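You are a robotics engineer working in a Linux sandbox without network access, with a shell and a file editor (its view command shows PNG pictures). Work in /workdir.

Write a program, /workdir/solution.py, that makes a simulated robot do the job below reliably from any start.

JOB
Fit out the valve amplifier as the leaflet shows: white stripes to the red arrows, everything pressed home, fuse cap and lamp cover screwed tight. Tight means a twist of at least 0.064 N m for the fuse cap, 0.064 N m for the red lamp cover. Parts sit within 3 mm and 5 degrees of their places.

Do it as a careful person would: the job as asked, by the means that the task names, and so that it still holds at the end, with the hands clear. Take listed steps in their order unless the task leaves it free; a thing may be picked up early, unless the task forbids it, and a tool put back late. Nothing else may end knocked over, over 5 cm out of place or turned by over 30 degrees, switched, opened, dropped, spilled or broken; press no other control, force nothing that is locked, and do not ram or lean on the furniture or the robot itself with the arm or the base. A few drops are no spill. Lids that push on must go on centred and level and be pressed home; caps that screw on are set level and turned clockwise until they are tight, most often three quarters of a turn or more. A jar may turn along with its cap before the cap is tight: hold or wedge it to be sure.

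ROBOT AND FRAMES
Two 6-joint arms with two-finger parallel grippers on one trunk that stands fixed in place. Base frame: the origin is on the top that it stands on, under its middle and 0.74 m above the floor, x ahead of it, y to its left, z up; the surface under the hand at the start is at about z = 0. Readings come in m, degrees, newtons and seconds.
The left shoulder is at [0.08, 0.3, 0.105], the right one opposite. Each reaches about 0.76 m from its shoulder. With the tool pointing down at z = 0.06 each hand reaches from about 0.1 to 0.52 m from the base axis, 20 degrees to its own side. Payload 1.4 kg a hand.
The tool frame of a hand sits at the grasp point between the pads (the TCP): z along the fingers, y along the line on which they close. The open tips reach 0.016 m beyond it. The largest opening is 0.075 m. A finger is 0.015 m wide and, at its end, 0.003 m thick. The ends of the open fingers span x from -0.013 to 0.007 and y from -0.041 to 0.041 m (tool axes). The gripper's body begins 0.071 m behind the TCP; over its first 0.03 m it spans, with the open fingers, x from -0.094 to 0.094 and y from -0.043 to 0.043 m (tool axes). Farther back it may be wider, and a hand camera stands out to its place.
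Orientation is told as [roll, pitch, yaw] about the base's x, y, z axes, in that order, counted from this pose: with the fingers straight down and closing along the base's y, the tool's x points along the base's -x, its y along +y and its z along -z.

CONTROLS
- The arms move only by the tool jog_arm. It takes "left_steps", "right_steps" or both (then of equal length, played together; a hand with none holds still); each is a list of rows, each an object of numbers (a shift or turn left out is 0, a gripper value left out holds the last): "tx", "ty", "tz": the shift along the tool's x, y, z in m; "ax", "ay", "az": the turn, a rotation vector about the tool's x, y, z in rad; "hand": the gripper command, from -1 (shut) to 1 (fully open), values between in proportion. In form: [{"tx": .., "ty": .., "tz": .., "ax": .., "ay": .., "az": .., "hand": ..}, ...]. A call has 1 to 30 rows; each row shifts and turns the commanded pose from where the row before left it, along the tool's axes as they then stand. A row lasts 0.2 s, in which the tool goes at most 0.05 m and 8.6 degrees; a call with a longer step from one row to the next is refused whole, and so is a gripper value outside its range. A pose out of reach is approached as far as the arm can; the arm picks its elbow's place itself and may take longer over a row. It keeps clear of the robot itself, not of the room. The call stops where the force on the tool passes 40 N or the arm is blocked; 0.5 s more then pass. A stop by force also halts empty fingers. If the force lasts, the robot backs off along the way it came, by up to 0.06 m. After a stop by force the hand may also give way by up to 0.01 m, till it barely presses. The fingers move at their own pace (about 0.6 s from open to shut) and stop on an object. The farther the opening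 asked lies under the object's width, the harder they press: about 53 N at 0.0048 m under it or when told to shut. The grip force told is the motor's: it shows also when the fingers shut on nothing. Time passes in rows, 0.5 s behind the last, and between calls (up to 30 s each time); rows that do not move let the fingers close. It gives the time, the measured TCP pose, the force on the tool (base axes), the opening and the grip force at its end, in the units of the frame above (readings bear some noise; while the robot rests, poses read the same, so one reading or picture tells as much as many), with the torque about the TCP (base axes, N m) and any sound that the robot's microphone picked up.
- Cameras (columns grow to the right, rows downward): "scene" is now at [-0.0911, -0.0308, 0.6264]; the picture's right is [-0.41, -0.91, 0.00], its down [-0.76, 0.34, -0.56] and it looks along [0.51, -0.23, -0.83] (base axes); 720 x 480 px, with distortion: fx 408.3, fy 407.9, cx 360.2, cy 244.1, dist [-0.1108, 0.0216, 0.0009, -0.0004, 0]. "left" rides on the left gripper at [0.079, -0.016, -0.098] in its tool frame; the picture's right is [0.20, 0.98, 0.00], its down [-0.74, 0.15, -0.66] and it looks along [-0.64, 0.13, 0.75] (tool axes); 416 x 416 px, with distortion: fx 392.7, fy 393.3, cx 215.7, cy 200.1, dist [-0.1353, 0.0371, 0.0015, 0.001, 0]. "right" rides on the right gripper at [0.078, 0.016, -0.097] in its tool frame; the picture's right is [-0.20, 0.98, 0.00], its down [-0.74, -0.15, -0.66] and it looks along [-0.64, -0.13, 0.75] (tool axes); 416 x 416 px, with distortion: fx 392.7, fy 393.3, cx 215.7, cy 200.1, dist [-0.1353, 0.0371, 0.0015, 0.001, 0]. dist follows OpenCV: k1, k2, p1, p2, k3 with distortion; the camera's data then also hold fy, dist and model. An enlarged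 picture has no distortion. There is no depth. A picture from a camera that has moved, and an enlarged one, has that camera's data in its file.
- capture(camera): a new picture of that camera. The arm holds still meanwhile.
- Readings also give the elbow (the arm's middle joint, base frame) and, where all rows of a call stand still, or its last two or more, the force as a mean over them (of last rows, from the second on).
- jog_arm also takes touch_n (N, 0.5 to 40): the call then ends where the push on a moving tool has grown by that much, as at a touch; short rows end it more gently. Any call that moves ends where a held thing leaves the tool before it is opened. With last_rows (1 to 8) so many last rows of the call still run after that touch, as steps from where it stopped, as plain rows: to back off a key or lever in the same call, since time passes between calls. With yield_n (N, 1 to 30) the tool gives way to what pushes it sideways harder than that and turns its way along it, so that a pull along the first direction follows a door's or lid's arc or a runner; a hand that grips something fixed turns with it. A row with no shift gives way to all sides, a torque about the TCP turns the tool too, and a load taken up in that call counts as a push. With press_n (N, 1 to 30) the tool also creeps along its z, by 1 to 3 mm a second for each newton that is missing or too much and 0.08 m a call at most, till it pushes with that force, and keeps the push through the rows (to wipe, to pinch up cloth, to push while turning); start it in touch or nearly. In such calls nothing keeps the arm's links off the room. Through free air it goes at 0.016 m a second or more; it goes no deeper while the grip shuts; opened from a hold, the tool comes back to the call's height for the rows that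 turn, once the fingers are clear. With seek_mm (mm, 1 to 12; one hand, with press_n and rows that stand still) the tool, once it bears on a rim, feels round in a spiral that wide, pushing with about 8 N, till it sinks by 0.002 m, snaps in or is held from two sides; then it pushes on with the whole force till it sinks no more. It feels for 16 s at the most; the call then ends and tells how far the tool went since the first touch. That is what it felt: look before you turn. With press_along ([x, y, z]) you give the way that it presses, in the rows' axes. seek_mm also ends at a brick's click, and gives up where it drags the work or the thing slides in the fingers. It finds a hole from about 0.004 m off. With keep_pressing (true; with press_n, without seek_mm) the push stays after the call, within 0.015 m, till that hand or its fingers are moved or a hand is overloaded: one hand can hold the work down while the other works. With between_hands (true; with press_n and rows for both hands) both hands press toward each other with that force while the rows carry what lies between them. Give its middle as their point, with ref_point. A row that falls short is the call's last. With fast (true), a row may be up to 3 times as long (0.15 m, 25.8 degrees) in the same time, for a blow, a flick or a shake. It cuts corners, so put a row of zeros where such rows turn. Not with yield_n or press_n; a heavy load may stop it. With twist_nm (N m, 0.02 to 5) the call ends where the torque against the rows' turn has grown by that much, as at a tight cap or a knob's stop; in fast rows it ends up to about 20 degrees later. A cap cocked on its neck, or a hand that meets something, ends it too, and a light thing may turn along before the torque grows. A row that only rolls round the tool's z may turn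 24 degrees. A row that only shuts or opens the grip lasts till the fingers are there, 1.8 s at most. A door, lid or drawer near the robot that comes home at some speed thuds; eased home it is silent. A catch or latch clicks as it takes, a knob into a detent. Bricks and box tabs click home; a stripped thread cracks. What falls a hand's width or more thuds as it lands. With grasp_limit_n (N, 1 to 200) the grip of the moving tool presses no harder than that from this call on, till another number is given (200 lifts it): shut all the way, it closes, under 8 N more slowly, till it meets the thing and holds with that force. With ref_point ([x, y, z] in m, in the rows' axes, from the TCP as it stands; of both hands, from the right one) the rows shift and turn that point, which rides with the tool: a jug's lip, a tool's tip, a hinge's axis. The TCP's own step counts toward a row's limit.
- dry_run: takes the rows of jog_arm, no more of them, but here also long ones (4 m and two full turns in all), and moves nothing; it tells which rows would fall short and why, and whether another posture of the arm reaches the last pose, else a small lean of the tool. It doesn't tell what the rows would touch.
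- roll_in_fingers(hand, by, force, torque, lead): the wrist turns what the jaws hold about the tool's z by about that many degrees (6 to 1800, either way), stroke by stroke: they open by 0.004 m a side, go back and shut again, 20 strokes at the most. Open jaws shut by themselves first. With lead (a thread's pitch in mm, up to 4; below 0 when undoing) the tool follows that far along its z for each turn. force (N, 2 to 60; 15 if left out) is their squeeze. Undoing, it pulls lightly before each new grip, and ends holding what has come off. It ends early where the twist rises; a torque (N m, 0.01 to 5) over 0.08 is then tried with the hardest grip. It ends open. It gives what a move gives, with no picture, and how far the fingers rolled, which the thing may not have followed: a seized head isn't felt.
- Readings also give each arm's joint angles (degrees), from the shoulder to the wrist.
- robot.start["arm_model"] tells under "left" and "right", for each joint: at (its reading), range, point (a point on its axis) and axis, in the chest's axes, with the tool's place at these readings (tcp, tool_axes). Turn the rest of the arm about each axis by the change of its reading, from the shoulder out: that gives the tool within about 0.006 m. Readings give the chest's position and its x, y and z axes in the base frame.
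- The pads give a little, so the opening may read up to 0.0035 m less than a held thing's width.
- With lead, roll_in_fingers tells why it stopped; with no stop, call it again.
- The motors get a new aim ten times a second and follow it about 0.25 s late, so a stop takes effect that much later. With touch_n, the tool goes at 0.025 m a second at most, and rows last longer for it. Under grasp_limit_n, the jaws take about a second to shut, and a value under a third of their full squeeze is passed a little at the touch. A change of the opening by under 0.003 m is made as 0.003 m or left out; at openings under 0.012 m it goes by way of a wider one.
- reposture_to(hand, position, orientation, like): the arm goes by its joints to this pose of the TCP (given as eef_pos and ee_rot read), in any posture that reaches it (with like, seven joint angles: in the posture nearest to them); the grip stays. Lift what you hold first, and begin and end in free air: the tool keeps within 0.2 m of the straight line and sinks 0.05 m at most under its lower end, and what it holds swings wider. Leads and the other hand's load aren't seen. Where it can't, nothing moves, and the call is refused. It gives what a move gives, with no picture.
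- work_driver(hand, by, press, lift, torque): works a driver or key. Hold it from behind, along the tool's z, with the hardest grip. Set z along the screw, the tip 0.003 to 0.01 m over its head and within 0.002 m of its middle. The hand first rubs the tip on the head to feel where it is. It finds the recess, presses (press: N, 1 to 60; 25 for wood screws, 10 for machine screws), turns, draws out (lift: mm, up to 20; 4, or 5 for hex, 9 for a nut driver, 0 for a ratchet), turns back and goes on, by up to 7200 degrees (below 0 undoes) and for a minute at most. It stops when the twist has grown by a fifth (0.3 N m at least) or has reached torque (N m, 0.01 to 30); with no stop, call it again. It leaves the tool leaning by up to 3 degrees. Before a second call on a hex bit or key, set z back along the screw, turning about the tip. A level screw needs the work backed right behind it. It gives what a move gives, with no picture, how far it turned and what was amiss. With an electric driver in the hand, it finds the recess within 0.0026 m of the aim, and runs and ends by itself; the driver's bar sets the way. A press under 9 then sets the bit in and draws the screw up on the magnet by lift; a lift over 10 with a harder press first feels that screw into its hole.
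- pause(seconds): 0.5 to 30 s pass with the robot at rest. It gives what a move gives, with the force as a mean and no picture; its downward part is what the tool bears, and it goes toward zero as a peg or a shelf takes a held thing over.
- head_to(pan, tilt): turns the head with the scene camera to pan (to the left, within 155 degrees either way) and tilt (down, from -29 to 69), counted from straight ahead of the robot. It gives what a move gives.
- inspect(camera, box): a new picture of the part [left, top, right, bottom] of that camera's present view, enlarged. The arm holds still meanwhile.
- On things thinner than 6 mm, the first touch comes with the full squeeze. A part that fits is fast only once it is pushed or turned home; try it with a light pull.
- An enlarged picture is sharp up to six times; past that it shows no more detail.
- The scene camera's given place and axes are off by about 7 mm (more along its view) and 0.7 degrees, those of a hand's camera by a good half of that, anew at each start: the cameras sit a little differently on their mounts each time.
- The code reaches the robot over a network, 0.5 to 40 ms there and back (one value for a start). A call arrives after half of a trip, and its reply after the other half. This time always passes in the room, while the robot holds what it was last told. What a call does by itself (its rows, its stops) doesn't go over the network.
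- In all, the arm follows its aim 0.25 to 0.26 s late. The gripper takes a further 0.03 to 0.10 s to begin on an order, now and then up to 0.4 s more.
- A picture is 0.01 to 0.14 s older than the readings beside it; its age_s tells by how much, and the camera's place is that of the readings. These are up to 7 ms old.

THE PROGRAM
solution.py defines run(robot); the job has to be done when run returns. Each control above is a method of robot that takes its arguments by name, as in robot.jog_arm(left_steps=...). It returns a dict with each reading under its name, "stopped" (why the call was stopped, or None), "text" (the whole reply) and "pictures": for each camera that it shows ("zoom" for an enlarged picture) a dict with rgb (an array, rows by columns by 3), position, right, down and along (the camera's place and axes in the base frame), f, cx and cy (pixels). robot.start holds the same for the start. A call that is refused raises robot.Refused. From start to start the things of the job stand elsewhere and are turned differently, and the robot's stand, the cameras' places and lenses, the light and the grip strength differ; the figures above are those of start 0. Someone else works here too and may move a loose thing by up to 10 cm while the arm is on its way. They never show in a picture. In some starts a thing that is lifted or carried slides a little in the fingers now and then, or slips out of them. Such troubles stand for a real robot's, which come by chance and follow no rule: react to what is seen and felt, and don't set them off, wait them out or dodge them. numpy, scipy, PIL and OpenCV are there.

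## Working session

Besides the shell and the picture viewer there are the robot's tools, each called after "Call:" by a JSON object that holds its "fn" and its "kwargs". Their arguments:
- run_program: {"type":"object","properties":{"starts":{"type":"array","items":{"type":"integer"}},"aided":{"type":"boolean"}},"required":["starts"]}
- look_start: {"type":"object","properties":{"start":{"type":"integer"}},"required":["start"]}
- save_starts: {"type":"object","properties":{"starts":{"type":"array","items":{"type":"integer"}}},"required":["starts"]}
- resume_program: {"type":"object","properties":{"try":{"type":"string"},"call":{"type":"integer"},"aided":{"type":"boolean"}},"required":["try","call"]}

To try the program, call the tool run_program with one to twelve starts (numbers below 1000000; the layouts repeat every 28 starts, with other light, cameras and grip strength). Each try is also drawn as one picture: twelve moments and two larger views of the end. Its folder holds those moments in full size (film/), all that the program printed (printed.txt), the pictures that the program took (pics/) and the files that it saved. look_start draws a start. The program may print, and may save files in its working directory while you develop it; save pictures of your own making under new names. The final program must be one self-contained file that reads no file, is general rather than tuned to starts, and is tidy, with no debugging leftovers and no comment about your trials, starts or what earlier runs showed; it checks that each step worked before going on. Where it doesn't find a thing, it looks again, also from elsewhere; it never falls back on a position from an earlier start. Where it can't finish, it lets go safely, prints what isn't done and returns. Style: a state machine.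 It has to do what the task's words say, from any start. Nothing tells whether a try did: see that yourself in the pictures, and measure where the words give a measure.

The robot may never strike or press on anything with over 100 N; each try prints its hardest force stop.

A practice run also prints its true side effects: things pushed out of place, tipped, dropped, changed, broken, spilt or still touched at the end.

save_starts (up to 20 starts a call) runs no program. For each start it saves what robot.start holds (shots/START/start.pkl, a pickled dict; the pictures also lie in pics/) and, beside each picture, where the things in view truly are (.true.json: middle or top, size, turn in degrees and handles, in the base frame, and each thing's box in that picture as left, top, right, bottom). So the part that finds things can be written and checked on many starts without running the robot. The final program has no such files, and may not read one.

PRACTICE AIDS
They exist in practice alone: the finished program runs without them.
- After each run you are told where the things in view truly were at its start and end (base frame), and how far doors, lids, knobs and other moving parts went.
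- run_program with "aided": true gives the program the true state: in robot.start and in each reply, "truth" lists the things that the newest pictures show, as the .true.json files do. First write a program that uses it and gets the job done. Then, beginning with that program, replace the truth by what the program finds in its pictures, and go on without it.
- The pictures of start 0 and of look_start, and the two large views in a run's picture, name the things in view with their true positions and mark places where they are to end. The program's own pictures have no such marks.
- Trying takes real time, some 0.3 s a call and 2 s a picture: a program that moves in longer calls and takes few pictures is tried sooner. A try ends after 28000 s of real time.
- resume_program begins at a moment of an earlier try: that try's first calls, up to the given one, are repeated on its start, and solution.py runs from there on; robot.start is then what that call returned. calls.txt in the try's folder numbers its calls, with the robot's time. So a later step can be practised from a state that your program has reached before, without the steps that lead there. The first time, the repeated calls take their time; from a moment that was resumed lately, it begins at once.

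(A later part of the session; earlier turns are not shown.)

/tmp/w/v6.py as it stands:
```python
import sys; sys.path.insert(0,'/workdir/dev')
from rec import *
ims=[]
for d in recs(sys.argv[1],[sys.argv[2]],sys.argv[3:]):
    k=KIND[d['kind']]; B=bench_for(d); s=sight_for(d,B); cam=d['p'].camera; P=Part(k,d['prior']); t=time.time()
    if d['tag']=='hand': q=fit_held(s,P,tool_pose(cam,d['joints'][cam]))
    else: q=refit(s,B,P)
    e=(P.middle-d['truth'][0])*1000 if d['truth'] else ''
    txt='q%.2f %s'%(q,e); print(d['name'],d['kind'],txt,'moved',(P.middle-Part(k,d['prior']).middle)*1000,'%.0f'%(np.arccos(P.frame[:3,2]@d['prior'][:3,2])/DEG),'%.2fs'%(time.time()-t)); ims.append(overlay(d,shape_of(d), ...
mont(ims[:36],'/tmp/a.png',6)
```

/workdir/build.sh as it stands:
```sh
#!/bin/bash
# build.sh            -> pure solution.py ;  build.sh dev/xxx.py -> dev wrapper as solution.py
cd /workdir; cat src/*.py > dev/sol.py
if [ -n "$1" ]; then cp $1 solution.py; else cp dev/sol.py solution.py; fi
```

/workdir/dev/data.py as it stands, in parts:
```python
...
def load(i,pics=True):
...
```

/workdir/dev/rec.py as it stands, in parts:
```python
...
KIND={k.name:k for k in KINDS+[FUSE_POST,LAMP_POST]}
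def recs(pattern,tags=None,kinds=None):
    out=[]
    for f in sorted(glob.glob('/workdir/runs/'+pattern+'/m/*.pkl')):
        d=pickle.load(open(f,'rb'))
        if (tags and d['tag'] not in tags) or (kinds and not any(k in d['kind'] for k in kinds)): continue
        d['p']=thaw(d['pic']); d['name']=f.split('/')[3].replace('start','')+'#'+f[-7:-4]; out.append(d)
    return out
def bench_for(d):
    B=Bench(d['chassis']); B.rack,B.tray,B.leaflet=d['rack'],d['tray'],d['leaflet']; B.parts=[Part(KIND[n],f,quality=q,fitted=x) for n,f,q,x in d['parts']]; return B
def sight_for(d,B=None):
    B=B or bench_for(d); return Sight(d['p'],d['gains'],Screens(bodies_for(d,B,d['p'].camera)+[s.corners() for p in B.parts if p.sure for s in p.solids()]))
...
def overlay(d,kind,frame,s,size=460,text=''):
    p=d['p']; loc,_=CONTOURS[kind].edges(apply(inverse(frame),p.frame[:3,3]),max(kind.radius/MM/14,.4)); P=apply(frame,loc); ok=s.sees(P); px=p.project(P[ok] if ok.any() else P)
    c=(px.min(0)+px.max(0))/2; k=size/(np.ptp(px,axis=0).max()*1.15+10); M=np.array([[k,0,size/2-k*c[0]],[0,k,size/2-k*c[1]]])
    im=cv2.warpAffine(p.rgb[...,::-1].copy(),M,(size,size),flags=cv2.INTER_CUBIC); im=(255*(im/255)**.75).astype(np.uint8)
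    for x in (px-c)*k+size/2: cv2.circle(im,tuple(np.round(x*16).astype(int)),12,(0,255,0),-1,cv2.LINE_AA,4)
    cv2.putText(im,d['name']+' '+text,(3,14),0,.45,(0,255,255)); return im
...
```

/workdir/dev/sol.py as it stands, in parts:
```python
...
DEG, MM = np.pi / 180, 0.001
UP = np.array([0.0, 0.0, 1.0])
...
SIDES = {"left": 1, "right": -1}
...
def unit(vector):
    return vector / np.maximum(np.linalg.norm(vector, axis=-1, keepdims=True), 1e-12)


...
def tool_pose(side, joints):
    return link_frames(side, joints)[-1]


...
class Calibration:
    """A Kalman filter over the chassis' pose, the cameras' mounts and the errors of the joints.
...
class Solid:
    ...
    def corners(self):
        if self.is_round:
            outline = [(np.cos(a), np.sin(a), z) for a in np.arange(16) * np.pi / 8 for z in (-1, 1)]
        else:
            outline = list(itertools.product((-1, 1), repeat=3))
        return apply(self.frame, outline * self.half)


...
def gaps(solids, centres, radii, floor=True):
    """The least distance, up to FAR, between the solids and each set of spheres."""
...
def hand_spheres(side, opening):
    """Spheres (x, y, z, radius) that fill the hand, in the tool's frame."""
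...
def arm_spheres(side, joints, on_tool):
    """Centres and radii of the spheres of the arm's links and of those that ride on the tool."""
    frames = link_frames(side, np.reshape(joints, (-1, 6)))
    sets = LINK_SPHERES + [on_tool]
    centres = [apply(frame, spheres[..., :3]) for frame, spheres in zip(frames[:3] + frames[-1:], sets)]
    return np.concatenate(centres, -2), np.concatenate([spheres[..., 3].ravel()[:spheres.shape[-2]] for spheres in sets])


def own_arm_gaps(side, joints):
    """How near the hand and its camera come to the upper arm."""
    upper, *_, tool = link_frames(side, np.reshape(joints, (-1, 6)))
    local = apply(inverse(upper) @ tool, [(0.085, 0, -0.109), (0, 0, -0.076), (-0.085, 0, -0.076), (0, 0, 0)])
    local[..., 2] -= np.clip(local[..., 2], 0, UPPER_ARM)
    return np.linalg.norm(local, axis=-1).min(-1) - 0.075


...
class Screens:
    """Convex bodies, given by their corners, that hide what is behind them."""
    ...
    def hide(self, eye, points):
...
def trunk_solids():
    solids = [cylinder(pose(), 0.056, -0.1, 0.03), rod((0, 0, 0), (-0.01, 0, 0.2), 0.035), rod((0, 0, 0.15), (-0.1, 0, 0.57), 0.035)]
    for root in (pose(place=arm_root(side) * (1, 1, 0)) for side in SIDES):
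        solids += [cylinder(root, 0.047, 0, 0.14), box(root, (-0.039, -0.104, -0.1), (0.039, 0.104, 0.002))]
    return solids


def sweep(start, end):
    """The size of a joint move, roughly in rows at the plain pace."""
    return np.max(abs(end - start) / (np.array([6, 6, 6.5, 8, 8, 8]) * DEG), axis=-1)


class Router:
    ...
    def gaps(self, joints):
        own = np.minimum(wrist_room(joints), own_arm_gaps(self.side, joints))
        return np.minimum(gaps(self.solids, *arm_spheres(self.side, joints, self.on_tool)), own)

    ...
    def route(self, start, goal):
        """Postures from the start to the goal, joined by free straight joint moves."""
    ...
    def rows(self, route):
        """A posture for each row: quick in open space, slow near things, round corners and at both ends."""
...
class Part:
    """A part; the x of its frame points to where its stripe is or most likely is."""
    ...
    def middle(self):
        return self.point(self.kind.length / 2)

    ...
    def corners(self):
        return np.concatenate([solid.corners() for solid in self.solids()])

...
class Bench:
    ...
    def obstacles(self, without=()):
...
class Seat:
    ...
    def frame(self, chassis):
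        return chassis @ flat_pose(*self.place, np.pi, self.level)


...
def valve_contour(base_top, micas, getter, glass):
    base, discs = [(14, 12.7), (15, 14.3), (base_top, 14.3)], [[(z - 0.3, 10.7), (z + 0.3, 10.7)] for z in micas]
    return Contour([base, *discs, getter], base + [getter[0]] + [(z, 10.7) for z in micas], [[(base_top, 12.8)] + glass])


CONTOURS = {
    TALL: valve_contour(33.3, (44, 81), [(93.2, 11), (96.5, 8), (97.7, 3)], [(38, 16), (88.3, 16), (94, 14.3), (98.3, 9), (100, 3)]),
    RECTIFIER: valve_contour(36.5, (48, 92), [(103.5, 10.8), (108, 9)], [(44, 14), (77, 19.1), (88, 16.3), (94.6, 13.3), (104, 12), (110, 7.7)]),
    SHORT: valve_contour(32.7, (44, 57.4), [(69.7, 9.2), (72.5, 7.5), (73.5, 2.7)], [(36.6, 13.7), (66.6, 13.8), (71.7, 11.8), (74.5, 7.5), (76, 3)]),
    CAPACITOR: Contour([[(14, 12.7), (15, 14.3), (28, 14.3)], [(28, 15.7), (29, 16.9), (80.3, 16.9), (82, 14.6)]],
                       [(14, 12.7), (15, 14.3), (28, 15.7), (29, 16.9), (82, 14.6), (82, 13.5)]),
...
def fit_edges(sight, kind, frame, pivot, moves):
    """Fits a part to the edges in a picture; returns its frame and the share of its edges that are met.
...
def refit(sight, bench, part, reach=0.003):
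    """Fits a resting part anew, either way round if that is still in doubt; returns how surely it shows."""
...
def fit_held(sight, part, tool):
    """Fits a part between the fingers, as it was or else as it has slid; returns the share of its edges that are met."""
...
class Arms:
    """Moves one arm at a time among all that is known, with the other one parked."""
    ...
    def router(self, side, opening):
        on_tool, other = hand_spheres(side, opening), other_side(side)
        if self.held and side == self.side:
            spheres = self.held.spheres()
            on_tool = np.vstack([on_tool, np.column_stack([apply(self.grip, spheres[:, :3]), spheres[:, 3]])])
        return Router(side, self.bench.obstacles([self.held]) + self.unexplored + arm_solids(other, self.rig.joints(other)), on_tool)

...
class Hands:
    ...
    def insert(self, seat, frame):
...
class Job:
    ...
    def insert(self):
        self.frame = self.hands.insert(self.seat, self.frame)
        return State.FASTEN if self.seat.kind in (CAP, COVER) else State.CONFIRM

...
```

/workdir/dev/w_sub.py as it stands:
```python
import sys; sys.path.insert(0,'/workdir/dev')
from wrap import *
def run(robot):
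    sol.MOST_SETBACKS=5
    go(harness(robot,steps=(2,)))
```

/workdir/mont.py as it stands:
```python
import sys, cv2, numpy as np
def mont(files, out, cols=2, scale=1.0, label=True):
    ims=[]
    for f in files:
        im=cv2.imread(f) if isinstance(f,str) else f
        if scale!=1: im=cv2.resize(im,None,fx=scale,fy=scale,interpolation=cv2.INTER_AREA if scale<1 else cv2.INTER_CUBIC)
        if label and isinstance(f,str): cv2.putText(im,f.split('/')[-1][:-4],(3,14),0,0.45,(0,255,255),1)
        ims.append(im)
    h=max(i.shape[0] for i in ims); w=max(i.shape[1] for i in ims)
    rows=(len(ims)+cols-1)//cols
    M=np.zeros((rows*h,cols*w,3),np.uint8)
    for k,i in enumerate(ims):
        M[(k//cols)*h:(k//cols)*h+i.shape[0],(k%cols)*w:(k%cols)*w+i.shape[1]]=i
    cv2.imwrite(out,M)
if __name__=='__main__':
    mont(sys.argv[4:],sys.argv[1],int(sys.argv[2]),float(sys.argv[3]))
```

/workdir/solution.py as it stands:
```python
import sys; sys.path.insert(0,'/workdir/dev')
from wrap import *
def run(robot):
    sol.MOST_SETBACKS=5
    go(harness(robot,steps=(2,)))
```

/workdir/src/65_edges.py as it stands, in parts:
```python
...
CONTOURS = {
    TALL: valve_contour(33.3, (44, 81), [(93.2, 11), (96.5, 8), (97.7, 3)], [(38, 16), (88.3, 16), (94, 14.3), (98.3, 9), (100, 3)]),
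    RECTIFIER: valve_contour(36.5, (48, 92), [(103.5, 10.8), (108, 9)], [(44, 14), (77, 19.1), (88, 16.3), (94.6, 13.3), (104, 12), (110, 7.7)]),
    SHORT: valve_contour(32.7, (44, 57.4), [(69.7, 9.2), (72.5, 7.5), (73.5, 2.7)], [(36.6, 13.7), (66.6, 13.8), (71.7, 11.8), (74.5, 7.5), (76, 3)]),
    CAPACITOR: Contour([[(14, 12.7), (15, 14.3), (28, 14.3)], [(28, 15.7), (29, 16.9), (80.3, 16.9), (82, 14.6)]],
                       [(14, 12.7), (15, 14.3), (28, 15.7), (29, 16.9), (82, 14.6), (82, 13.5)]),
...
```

View /tmp/a.png

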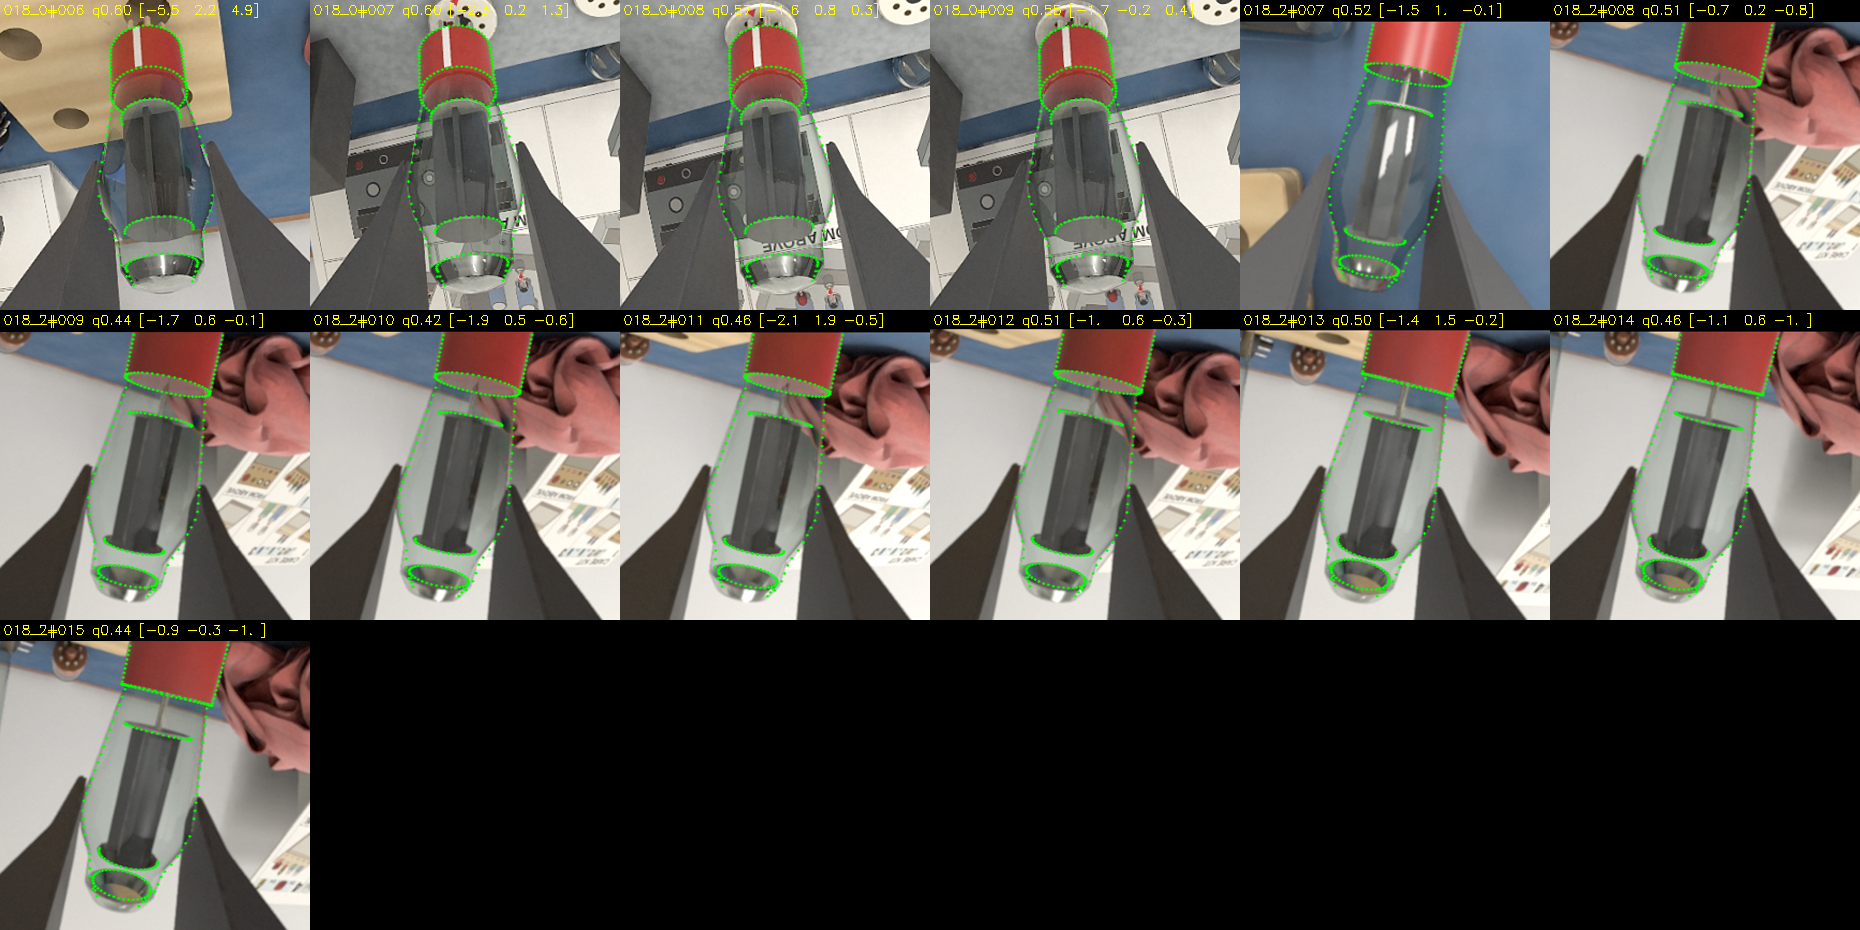

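```bash
cd /workdir; rm /tmp/a.png; python3 /tmp/w/v6.py '018*' check; cp /tmp/a.png /tmp/b.png;  python3 /tmp/w/v6.py '019*' check | awk '{print}' | cut -c1-110; cp /tmp/b.png /tmp/a.png
```

```text
018_0#001 tall valve q0.37 [-1.8  4.9  4. ] moved [2.4 1.4 3. ] 1 0.22s
018_0#002 tall valve q0.38 [-2.6  4.1  4.2] moved [1.  0.6 3.2] 0 0.21s
018_0#003 tall valve q0.35 [0.7 4.  3.6] moved [2.6 2.1 2.6] 2 0.21s
018_0#004 tall valve q0.35 [-0.3  3.2  3.5] moved [1.5 1.6 2.5] 2 0.21s
018_0#005 rectifier valve q0.60 [-2.4  2.3  2.6] moved [-3.1 -1.2  1.6] 1 0.09s
018_0#011 tall valve q0.38 [0.6 3.9 3.4] moved [2.5 2.3 2.4] 1 0.21s
018_2#001 tall valve q0.45 [-2.6  0.6 -1.4] moved [-6.3 -1.9 -1.4] 0 0.10s
018_2#002 tall valve q0.46 [-2.6  0.8 -1.2] moved [-6.6 -1.5 -1.2] 0 0.10s
018_2#003 tall valve q0.46 [-2.2  0.2 -1.6] moved [-5.3 -2.5 -1.6] 0 0.10s
018_2#004 tall valve q0.43 [-2.4  0.3 -1.6] moved [-6.2 -1.4 -1.6] 0 0.11s
018_2#005 tall valve q0.47 [-1.6  0.4 -1.9] moved [-5.6 -2.  -1.9] 0 0.11s
018_2#006 rectifier valve q0.39 [-1.6  1.7  1.2] moved [-3.3  3.   0.7] 1 0.19s
018_5#001 tall valve q0.28 [ 1.3 -0.1  1. ] moved [0. 0. 0.] 0 0.21s
018_5#002 tall valve q0.31 [-1.4  0.   4.7] moved [-2.4  0.2  3.7] 1 0.21s
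018_5#003 tall valve q0.29 [ 1.5 -0.7  1. ] moved [0. 0. 0.] nan 0.21s
018_5#004 tall valve q0.29 [ 1.5 -0.1  1. ] moved [0. 0. 0.] 0 0.21s
018_5#005 rectifier valve q0.42 [ 0.6 -3.7  1.6] moved [-0.2 -2.8  1.1] 1 0.21s
018_9#001 tall valve q0.33 [-6.6  4.1  5.3] moved [1.8 1.5 4.3] 1 0.22s
018_9#002 tall valve q0.31 [-5.3  4.1  4.6] moved [3.1 1.3 3.6] 0 0.21s
018_9#003 tall valve q0.31 [-6.3  4.1  5. ] moved [2.3 1.5 4. ] 0 0.22s
018_9#004 tall valve q0.32 [-6.   4.1  4.7] moved [2.4 1.3 3.7] 1 0.22s
018_9#005 rectifier valve q0.45 [-10.    3.2   3.4] moved [-2.  -1.8  2.4] 2 0.10s
019_2#001 white fuse q0.72 [-2.1 -3.9  0.3] moved [ 1.1 -4.8  0.3] 1 0.10s
019_2#002 white fuse q0.25 [ -3.  -45.1   0. ] moved [0. 0. 0.] 0 0.09s
```

View /tmp/a.png

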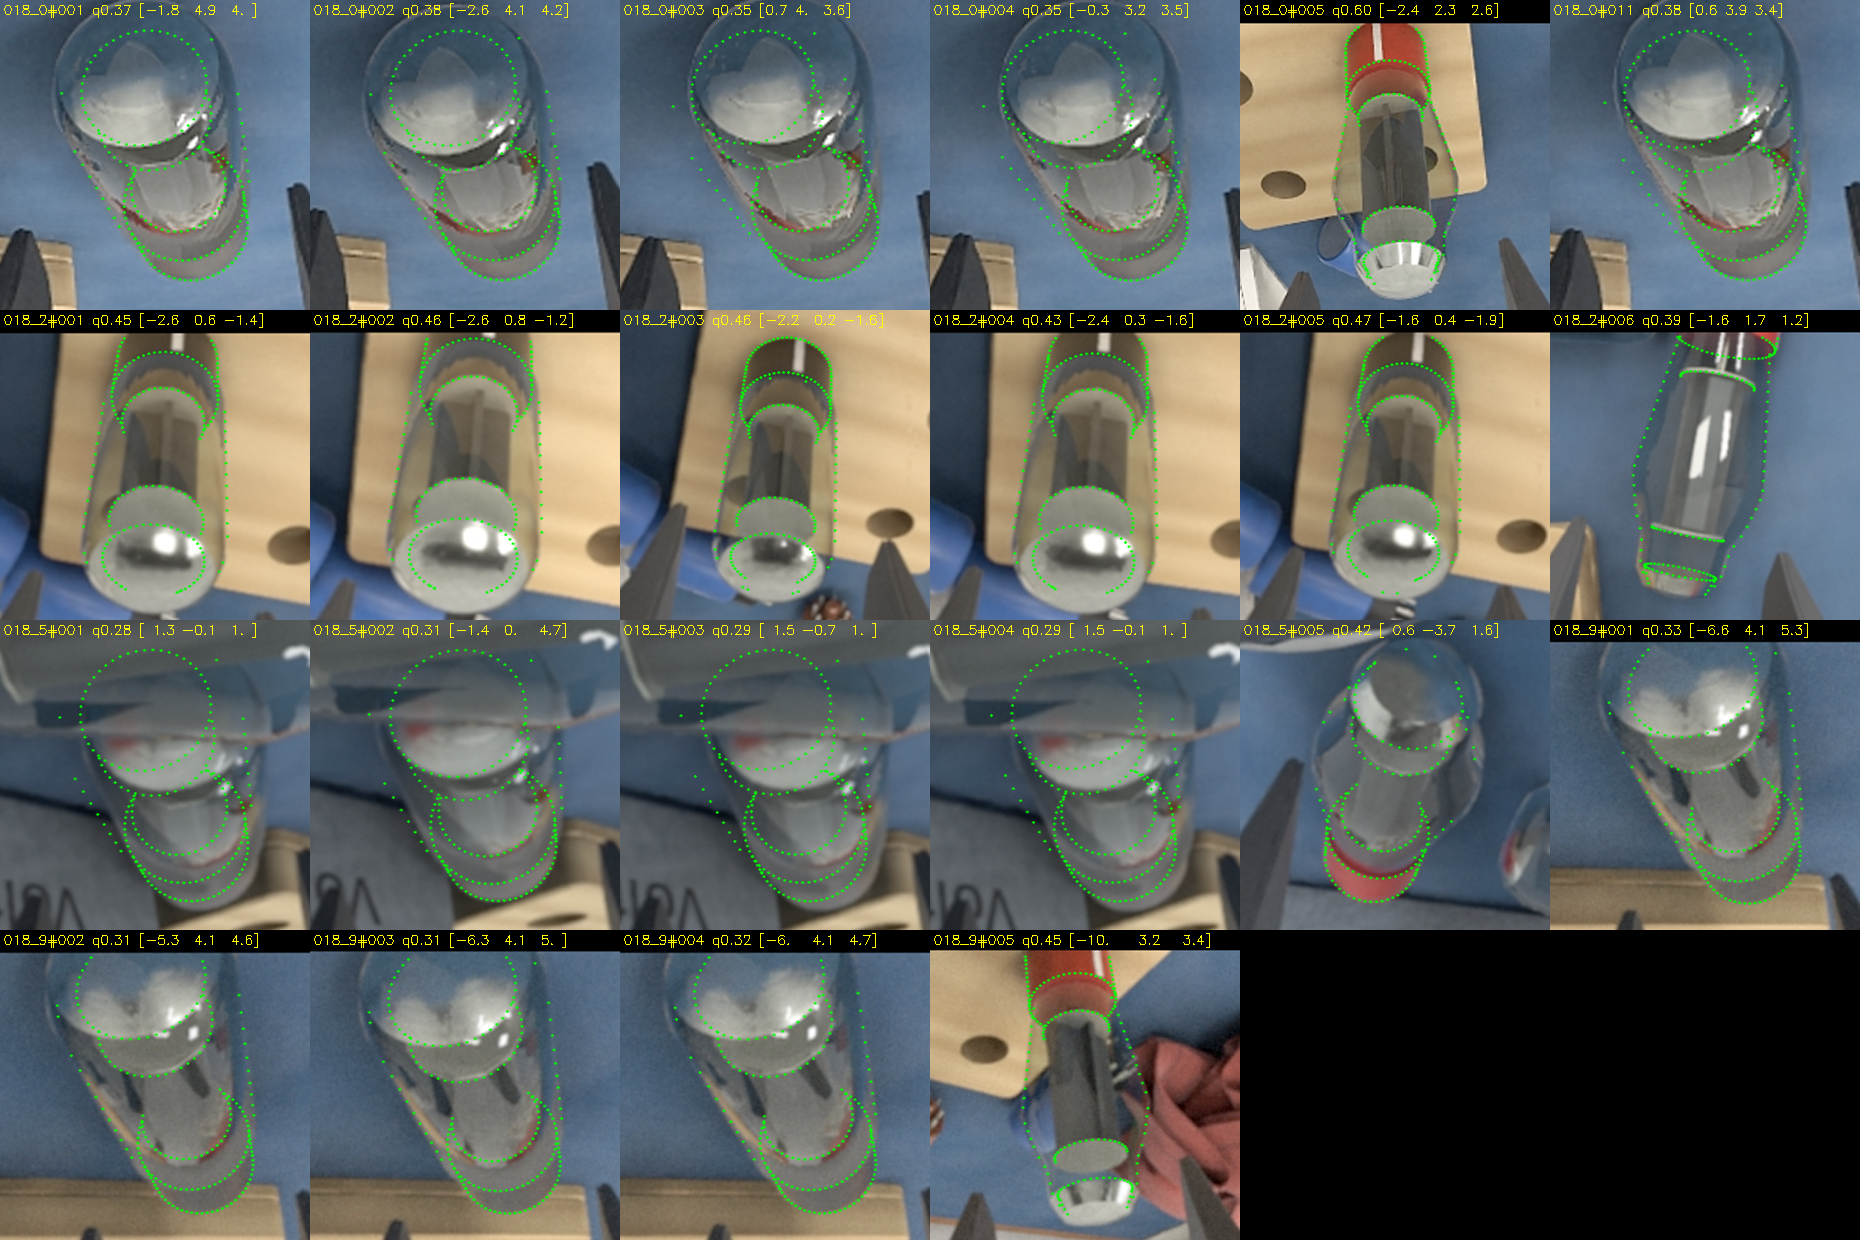

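```bash
cd /workdir; cat > /tmp/w/ba2.py <<'EOF'
import sys; sys.path.insert(0,'/workdir/dev')
from rec import *
import sol
def make(v):
    return valve_contour(v[0],(v[1],v[2]),[(v[3],v[4]),(v[5],v[6]),(v[7],v[8])],[tuple(v[i:i+2]) for i in range(9,len(v),2)])
init={'tall':[33.3,44,81,92,14.2,97,10,99,4, 38,16,88.3,16,94,14.3,98.3,9,100,3],
'rect':[36.5,48,92,104,11.5,108.5,9.3,111,3, 44,14,77,19.1,88,16.3,94.6,13.3,104,12,109,9.5,112,3],
'short':[32.7,44,57.4,69,12,73,8.6,75,3, 36.6,13.7,66.6,13.8,71.7,11.8,74.5,7.5,76,3]}
for name in sys.argv[1:]:
    R=recs('019*',['zoom'],[name])+[d for d in recs('018*',['check','hand'],[name]) if d['name'] in('018_0#001','018_0#005','018_0#007','018_2#001','018_2#003','018_2#006','018_2#007','018_2#013','018_5#001','018_5#005','018_9#001','018_9#005')]
    k=KIND[R[0]['kind']]; v0=np.array(init[name],float); v=v0.copy(); CONTOURS[k]=make(v)
    for rnd in range(2):
        views=[]
        for d in R:
            B=bench_for(d); s=sight_for(d,B); P=Part(k,d['frame']); cam=d['p'].camera
            q=fit_held(s,P,tool_pose(cam,d['joints'][cam])) if d['tag']=='hand' else refit(s,B,P)
            if q>.3: views.append((s,P.frame,d))
        mv=np.diag([.0005,.0005,.0003,.4*DEG,.4*DEG,.4*DEG])
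        def score(v):
            CONTOURS[k]=make(list(v))
            try: return np.mean([fit_edges(s,k,F,Part(k,F).middle,mv)[1] for s,F,d in views])-.001*np.sum((v-v0)**2)
            except Exception: return -1
        best=b0=score(v)
        for step in (.8,.4,.2) if not rnd else (.4,.2):
            for i in range(len(v)):
                for sg in (1,-1):
                    ok=False
                    while True:
                        t=v.copy(); t[i]+=sg*step; sc=score(t)
                        if sc>best+.0005: best,v,ok=sc,t,True
                        else: break
                    if ok: break
        CONTOURS[k]=make(list(v)); print(k.name,len(views),len(R),'%.3f -> %.3f'%(b0,best),v.round(1).tolist(),flush=True)
    ims=[]
    for s,F,d in views:
        F,q=fit_edges(s,k,F,Part(k,F).middle,mv); ims.append(overlay(d,k,F,s,375,'%.2f'%q))
    mont(ims[:10],'/tmp/w/m_%s.png'%name,5)
EOF
cd /tmp/w; export OMP_NUM_THREADS=1 OPENBLAS_NUM_THREADS=1; python3 ba2.py tall short > o1 2>&1 & python3 ba2.py rect > o2 2>&1; wait; cat o1 o2; rm /tmp/a.png; python3 /workdir/mont.py /tmp/a.png 1 0.9 m_tall.png m_short.png m_rect.png
```

```text
tall valve 8 10 0.415 -> 0.450 [32.3, 43.2, 80.4, 92.8, 14.0, 97.4, 10.8, 99.0, 4.0, 37.4, 16.0, 89.9, 16.0, 94.8, 14.3, 98.3, 9.0, 100.0, 3.0]
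tall valve 8 10 0.466 -> 0.469 [32.3, 43.2, 80.4, 92.8, 14.0, 97.4, 10.8, 99.4, 4.0, 37.0, 16.0, 89.9, 15.8, 94.8, 14.3, 98.5, 9.0, 100.0, 3.0]
short valve 7 8 0.432 -> 0.541 [32.3, 44.0, 57.2, 72.2, 10.4, 72.6, 8.2, 75.0, 3.0, 36.2, 13.7, 67.2, 13.8, 71.3, 11.8, 73.7, 7.5, 76.0, 3.0]
short valve 7 8 0.568 -> 0.571 [32.3, 44.0, 57.2, 72.2, 10.4, 72.6, 8.2, 75.0, 3.0, 36.6, 13.7, 67.2, 13.8, 71.3, 12.0, 73.7, 7.5, 76.0, 3.0]
rectifier valve 11 11 0.533 -> 0.574 [36.5, 48.0, 92.0, 104.0, 11.9, 108.5, 10.9, 111.0, 3.0, 43.2, 14.0, 76.4, 19.3, 88.0, 16.5, 94.6, 13.1, 104.0, 12.8, 109.0, 10.3, 111.2, 3.0]
rectifier valve 11 11 0.583 -> 0.592 [36.5, 48.0, 92.0, 104.2, 12.1, 108.7, 10.9, 111.0, 3.0, 43.4, 14.0, 76.8, 19.3, 88.0, 16.5, 94.6, 13.1, 104.0, 12.8, 109.0, 10.3, 111.2, 3.0]
```

View /tmp/a.png

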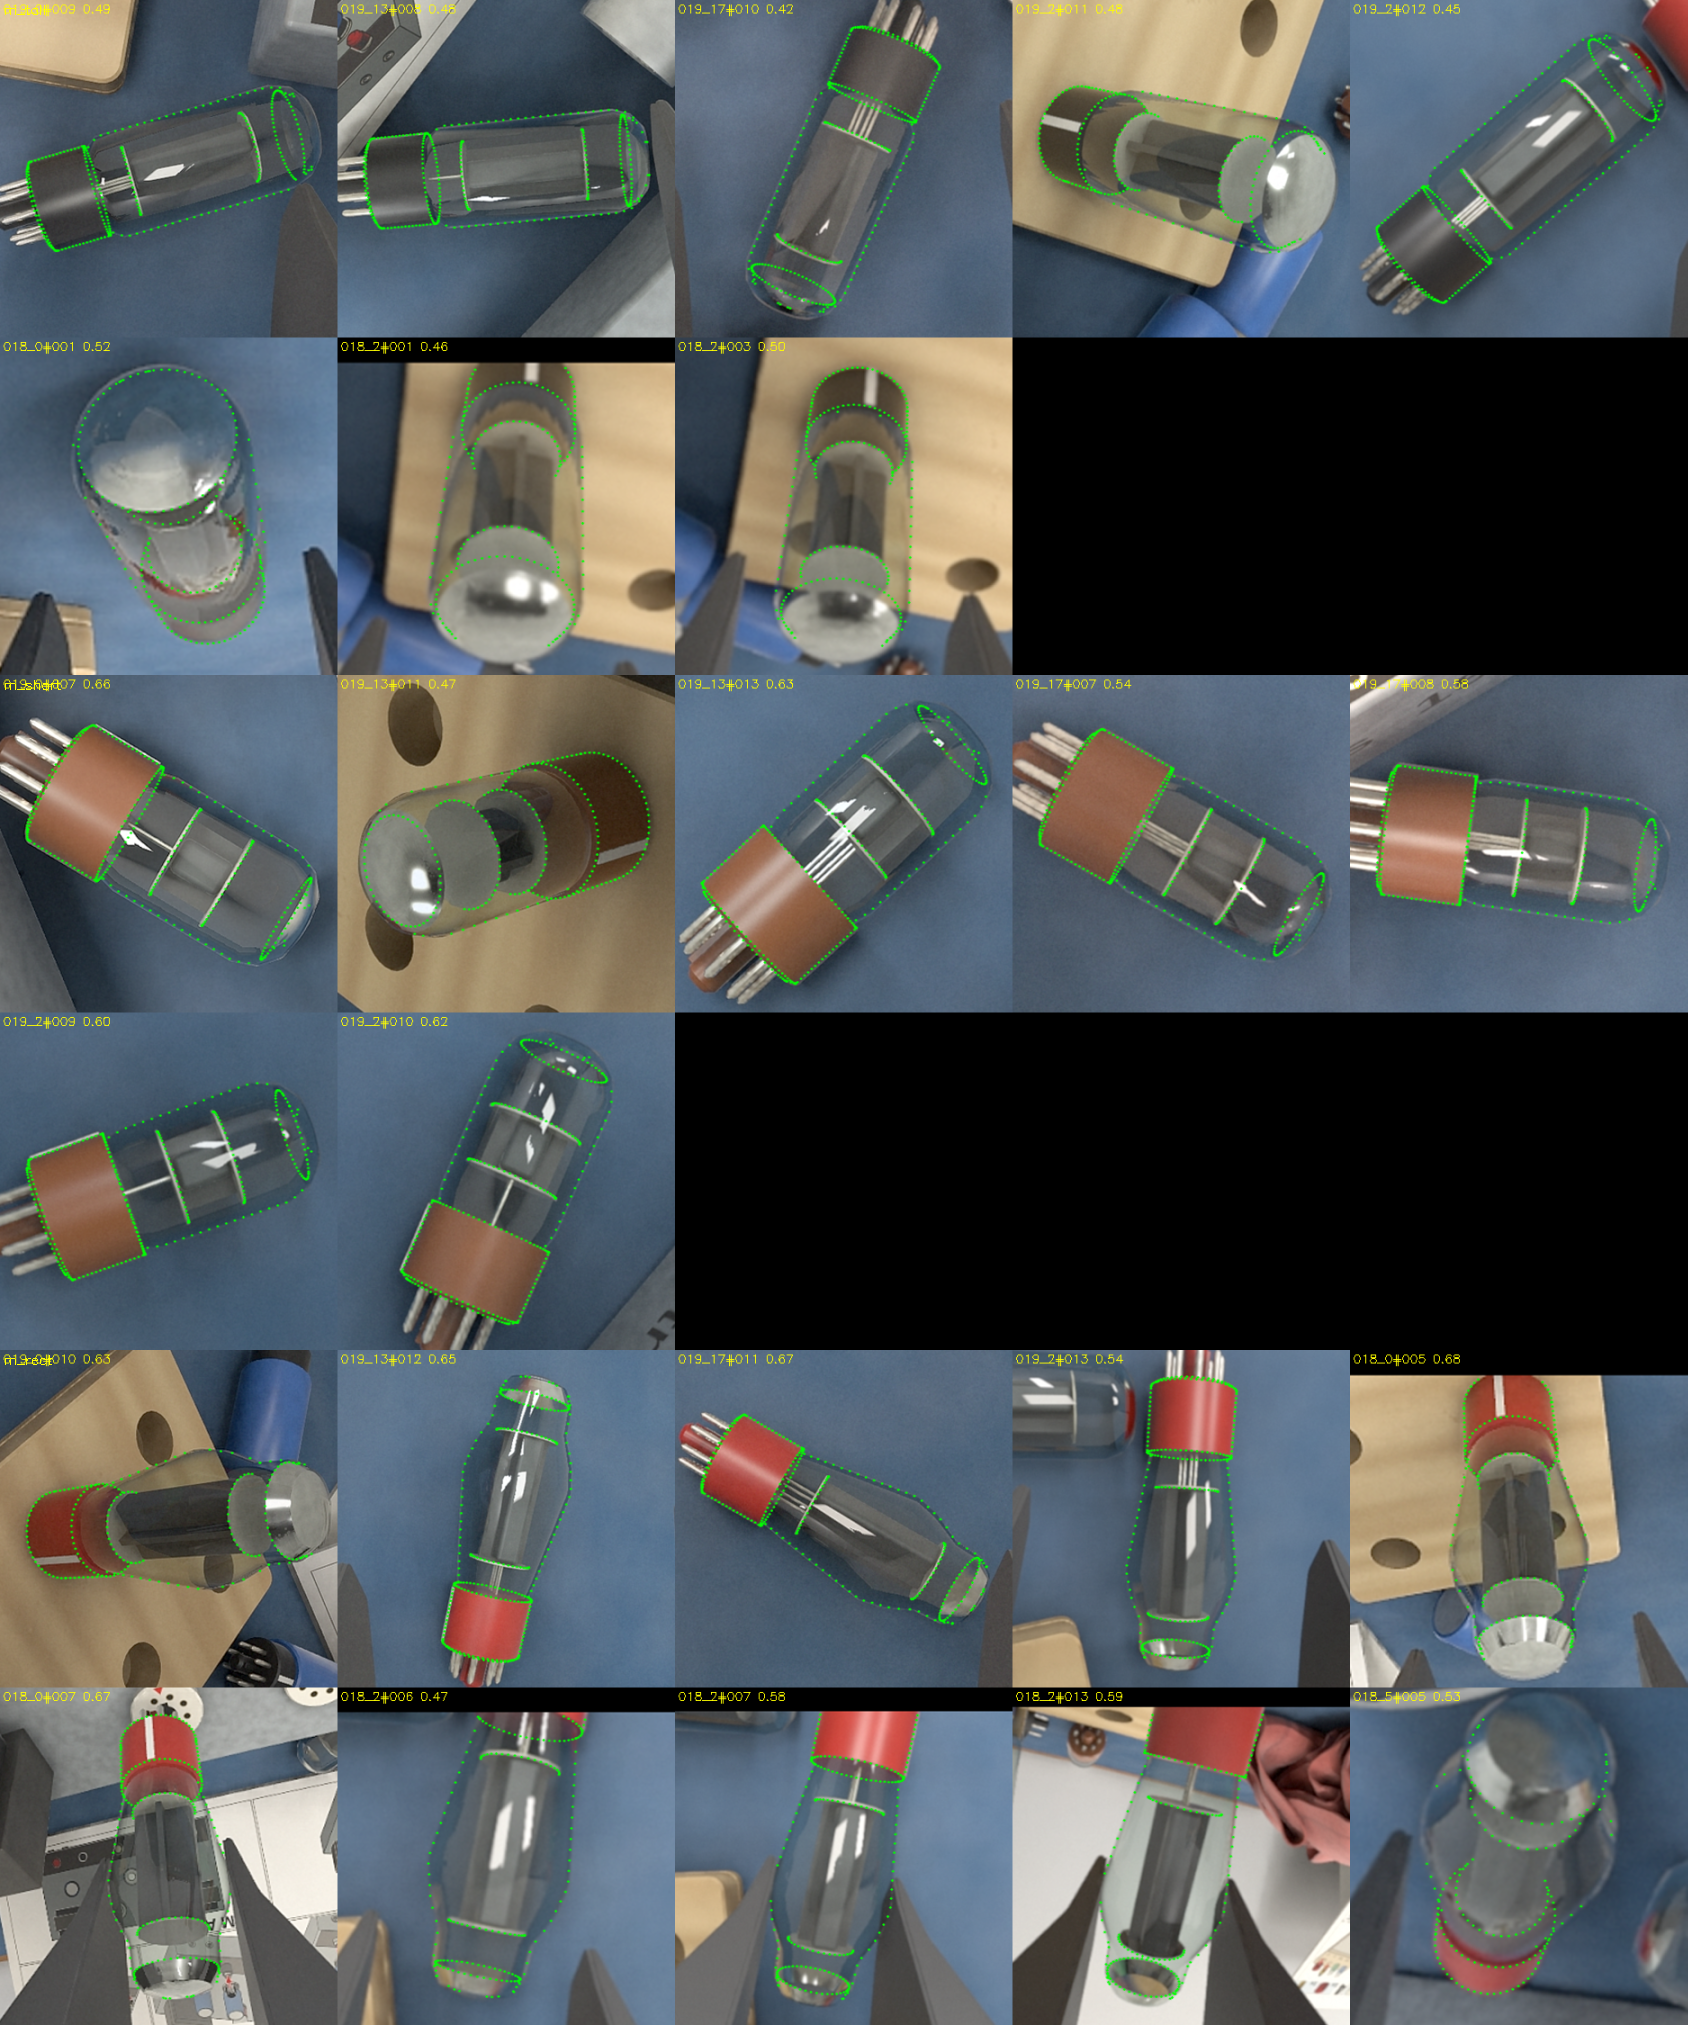

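```bash
cd /workdir; python3 - <<'EOF'
s=open('src/65_edges.py').read()
a=s.index('    TALL: valve_contour'); b=s.index('    CAPACITOR: Contour')
s=s[:a]+'''    TALL: valve_contour(32.4, (43.4, 80.5), [(92.8, 14), (97.4, 10.8), (99.4, 4)],
                        [(37, 16), (89.9, 15.9), (94.8, 14.3), (98.5, 9), (100, 3)]),
    RECTIFIER: valve_contour(36.5, (48, 92), [(104.2, 12), (108.7, 10.7), (111, 3)],
                             [(43.4, 14), (76.8, 19.3), (88, 16.5), (94.6, 13.1), (104, 12.8), (109, 10.8)]),
    SHORT: valve_contour(32.4, (44, 57.2), [(72, 10.3), (73.8, 7.5), (75.2, 3)], [(36.6, 13.7), (67.2, 13.8), (71.3, 12), (74.2, 7.7), (76, 3)]),
'''+s[b:]
open('src/65_edges.py','w').write(s)
EOF
grep -h -B2 -A1 "body" runs/019*/log.txt | cut -c1-330; ls runs/019_start0; grep -n -i "body" runs/019*/calls.txt | cut -c1-300; sed -n 60,64p runs/019_start0/calls.txt | cut -c1-400
```

```text
 139 zoom #4
 142 zoom #5
 146    ! jog_arm right hand out of reach, approached as far as the arm can: row 19 (row 19: the arm would meet the robot's body; short by 0.028 m and 5.0 degrees)
 147 the right arm did not get through its move: out of reach
 151 zoom #6
 155 zoom #7
 161    ! jog_arm right hand out of reach, approached as far as the arm can: row 23 (row 23: the arm would meet the robot's body; short by 0.01 m and 7.0 degrees)
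 161 the right arm did not get through its move: out of reach
--
 110 zoom #7
 113 zoom #8
 116    ! jog_arm right hand out of reach, approached as far as the arm can: row 13 (row 13: the arm would meet the robot's body; short by 0.008 m and 3.0 degrees)
 117 the right arm did not get through its move: out of reach
calls.txt
film
film.png
log.txt
m
pics
printed.txt
solution.py
60 66.8 s capture
61 68.9 s jog_arm
62 68.9 s capture
63 72.6 s jog_arm
64 72.6 s capture
```

```bash
cd /workdir; ./build.sh dev/w_sub.py; cat > /tmp/w/b1.py <<'EOF'
import sys; sys.path.insert(0,'/workdir/dev')
from rec import *
import types
for run,n,row in (('019_start0',5,19),('019_start0',7,23),('019_start2',8,13)):
    d=[d for d in recs(run) if d['name'].endswith('%03d'%n)][0]; B=bench_for(d); me=Part(KIND[d['kind']],d['frame']); B.parts.append(me)
    C=Calibration(pickle.load(open('/workdir/shots/%s/start.pkl'%run[9:],'rb')))
    rig=types.SimpleNamespace(calibration=C,joints=lambda s:d['joints'][s],width=lambda s:.075); A=Arms(rig,B); A.unexplored=[]
    print(run,n,d['p'].camera,d['joints']['right']/DEG,d['joints']['left']/DEG)
    for part in [p for p in sorted(B.parts,key=lambda p:p.middle[1]) if p.middle[1]>me.middle[1]][:4]:
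        screens=Screens([s.corners() for s in B.obstacles([part])]); choices=[]
        for side in SIDES:
            joints,cameras=A.views(side,part.middle,(.18,.22))
            facing=unit(cameras[:,:3,3]-part.middle)@part.frame[:3,2]
            costs=sweep(joints,rig.joints(side))/15+(side!='right')+8*abs(facing)+10*np.linalg.norm(cameras[:,:3,3]-part.middle,axis=1)
            for k in np.argsort(costs)[:30]: choices.append((costs[k]+8*screens.hide(cameras[k,:3,3],part.corners()+.001*UP).mean(),side,joints[k]))
        _,side,q=min(choices,key=lambda c:c[0]); r=A.router(side,.075); R=r.rows(r.route(d['joints'][side],q))
        Q=R[min(row-1,len(R)-1)]; c,rad=arm_spheres(side,Q,hand_spheres(side,.075))
        print('  ',part.kind.name,part.middle*1000,side,len(R),'row',Q/DEG,'end',R[-1]/DEG,'own',own_arm_gaps(side,Q)*1000,'trunk',np.array([gaps([s],c,rad,False)[0] for s in trunk_solids()])*1000,'tcp',tool_pose(side,Q)[:3,3]*1000)
EOF
python3 /tmp/w/b1.py
```

```text
019_start0 5 right [ -43.6   18.4   95.7   74.1   84.5 -108.4] [  1.5 -45.   99.7  19.8  91.2   0.1]
   cream knob [ 110.  -465.7    8.5] right 6 row [ -70.2    3.4  119.8   78.5   86.8 -100.8] end [ -70.2    3.4  119.8   78.5   86.8 -100.8] own [106.6] trunk [60. 60. 60. 60. 60. 60. 60.] tcp [  93.  -491.8   56.4]
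   red lamp cover [ 134.5 -401.3    9.5] right 18 row [-82.3  -9.2 133.8  72.3  76.5  35.2] end [-82.3  -9.2 133.8  72.3  76.5  35.2] own [38.4] trunk [60.  60.  60.  60.  60.  38.6 46.5] tcp [ 137.9 -402.5   66.5]
   pilot bulb [ 188.9 -358.2   13. ] right 7 row [-27.2 -22.5 136.1  72.6  82.3 -92.1] end [-27.2 -22.5 136.1  72.6  82.3 -92.1] own [56.9] trunk [60.  60.  60.  60.  60.  38.5 60. ] tcp [ 177.4 -384.3   62.5]
   short valve [ 483.3 -216.8   14.1] right 18 row [-8.5 39.9 67.3 78.2 54.3 67.8] end [-8.5 39.9 67.3 78.2 54.3 67.8] own [170.2] trunk [60. 60. 60. 60. 60. 60. 60.] tcp [ 481.8 -231.5  109.9]
019_start0 7 right [-4.4 36.8 69.1 75.7 64.8 97.6] [  1.5 -44.9  99.6  19.9  91.3   0. ]
   short valve [ 132.1 -206.4   14.1] right 24 row [ 74.7   8.5 116.8  84.9  98.3 -24.6] end [ 74.7  11.3 122.   81.9  98.3 -24.6] own [35.] trunk [60. 60. 60. 60. 60. 60. 60.] tcp [ 137.7 -175.8   89.9]
   short valve [ 492.6 -155.5   14.1] right 2 row [  4.4  39.5  62.8  75.6  64.7 106.8] end [  4.4  39.5  62.8  75.6  64.7 106.8] own [222.4] trunk [60. 60. 60. 60. 60. 60. 60.] tcp [ 510.4 -155.5  109.4]
   blue capacitor [472.8 -92.6  17. ] left 12 row [  46.5   46.5   49.1   66.5   97.2 -110.3] end [  46.5   46.5   49.1   66.5   97.2 -110.3] own [241.7] trunk [60. 60. 60. 60. 60. 60. 60.] tcp [481.9 -54.5 104.7]
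   tall valve [218.2 -62.5  16. ] right 13 row [ 41.5  -3.9 116.3  62.3  71.5  34.6] end [ 41.5  -3.9 116.3  62.3  71.5  34.6] own [92.6] trunk [60. 60. 60. 60. 60. 60. 60.] tcp [186.5 -86.2 104.5]
019_start2 8 right [ 23.1  -8.1 124.3  58.8  81.5 -20.9] [ -1.1 -43.7  98.4  20.4  88.7   0.8]
   valve shield [  50.9 -148.3   17.5] right 14 row [ 39.   -5.1 135.5  69.8  60.5  25.8] end [ 40.3  -3.9 138.3  70.6  58.2  29.5] own [28.1] trunk [60.  60.  60.  60.  60.  46.7 43.8] tcp [  85.5 -152.6   72.1]
   cream knob [ 177.4 -144.2    8.5] right 5 row [ 34.5  -5.6 127.5  64.7  69.1 -36.9] end [ 34.5  -5.6 127.5  64.7  69.1 -36.9] own [35.] trunk [60.  60.  60.  60.  60.  43.9 60. ] tcp [ 181.5 -174.4   56. ]
   valve shield [ 472.7 -111.3   17.5] right 15 row [ -1.6  28.6  68.9  76.6  45.2 102.9] end [  1.2  36.9  77.9  65.5  45.1 106.7] own [220.8] trunk [60. 60. 60. 60. 60. 60. 60.] tcp [ 487.6 -164.   204.6]
   short valve [137.3  22.   14.1] right 8 row [64.3 34.4 79.1 81.9 74.6 41.7] end [64.3 34.4 79.1 81.9 74.6 41.7] own [123.7] trunk [60.  50.6 50.3 60.  60.  60.  60. ] tcp [136.   25.2  70.5]
```

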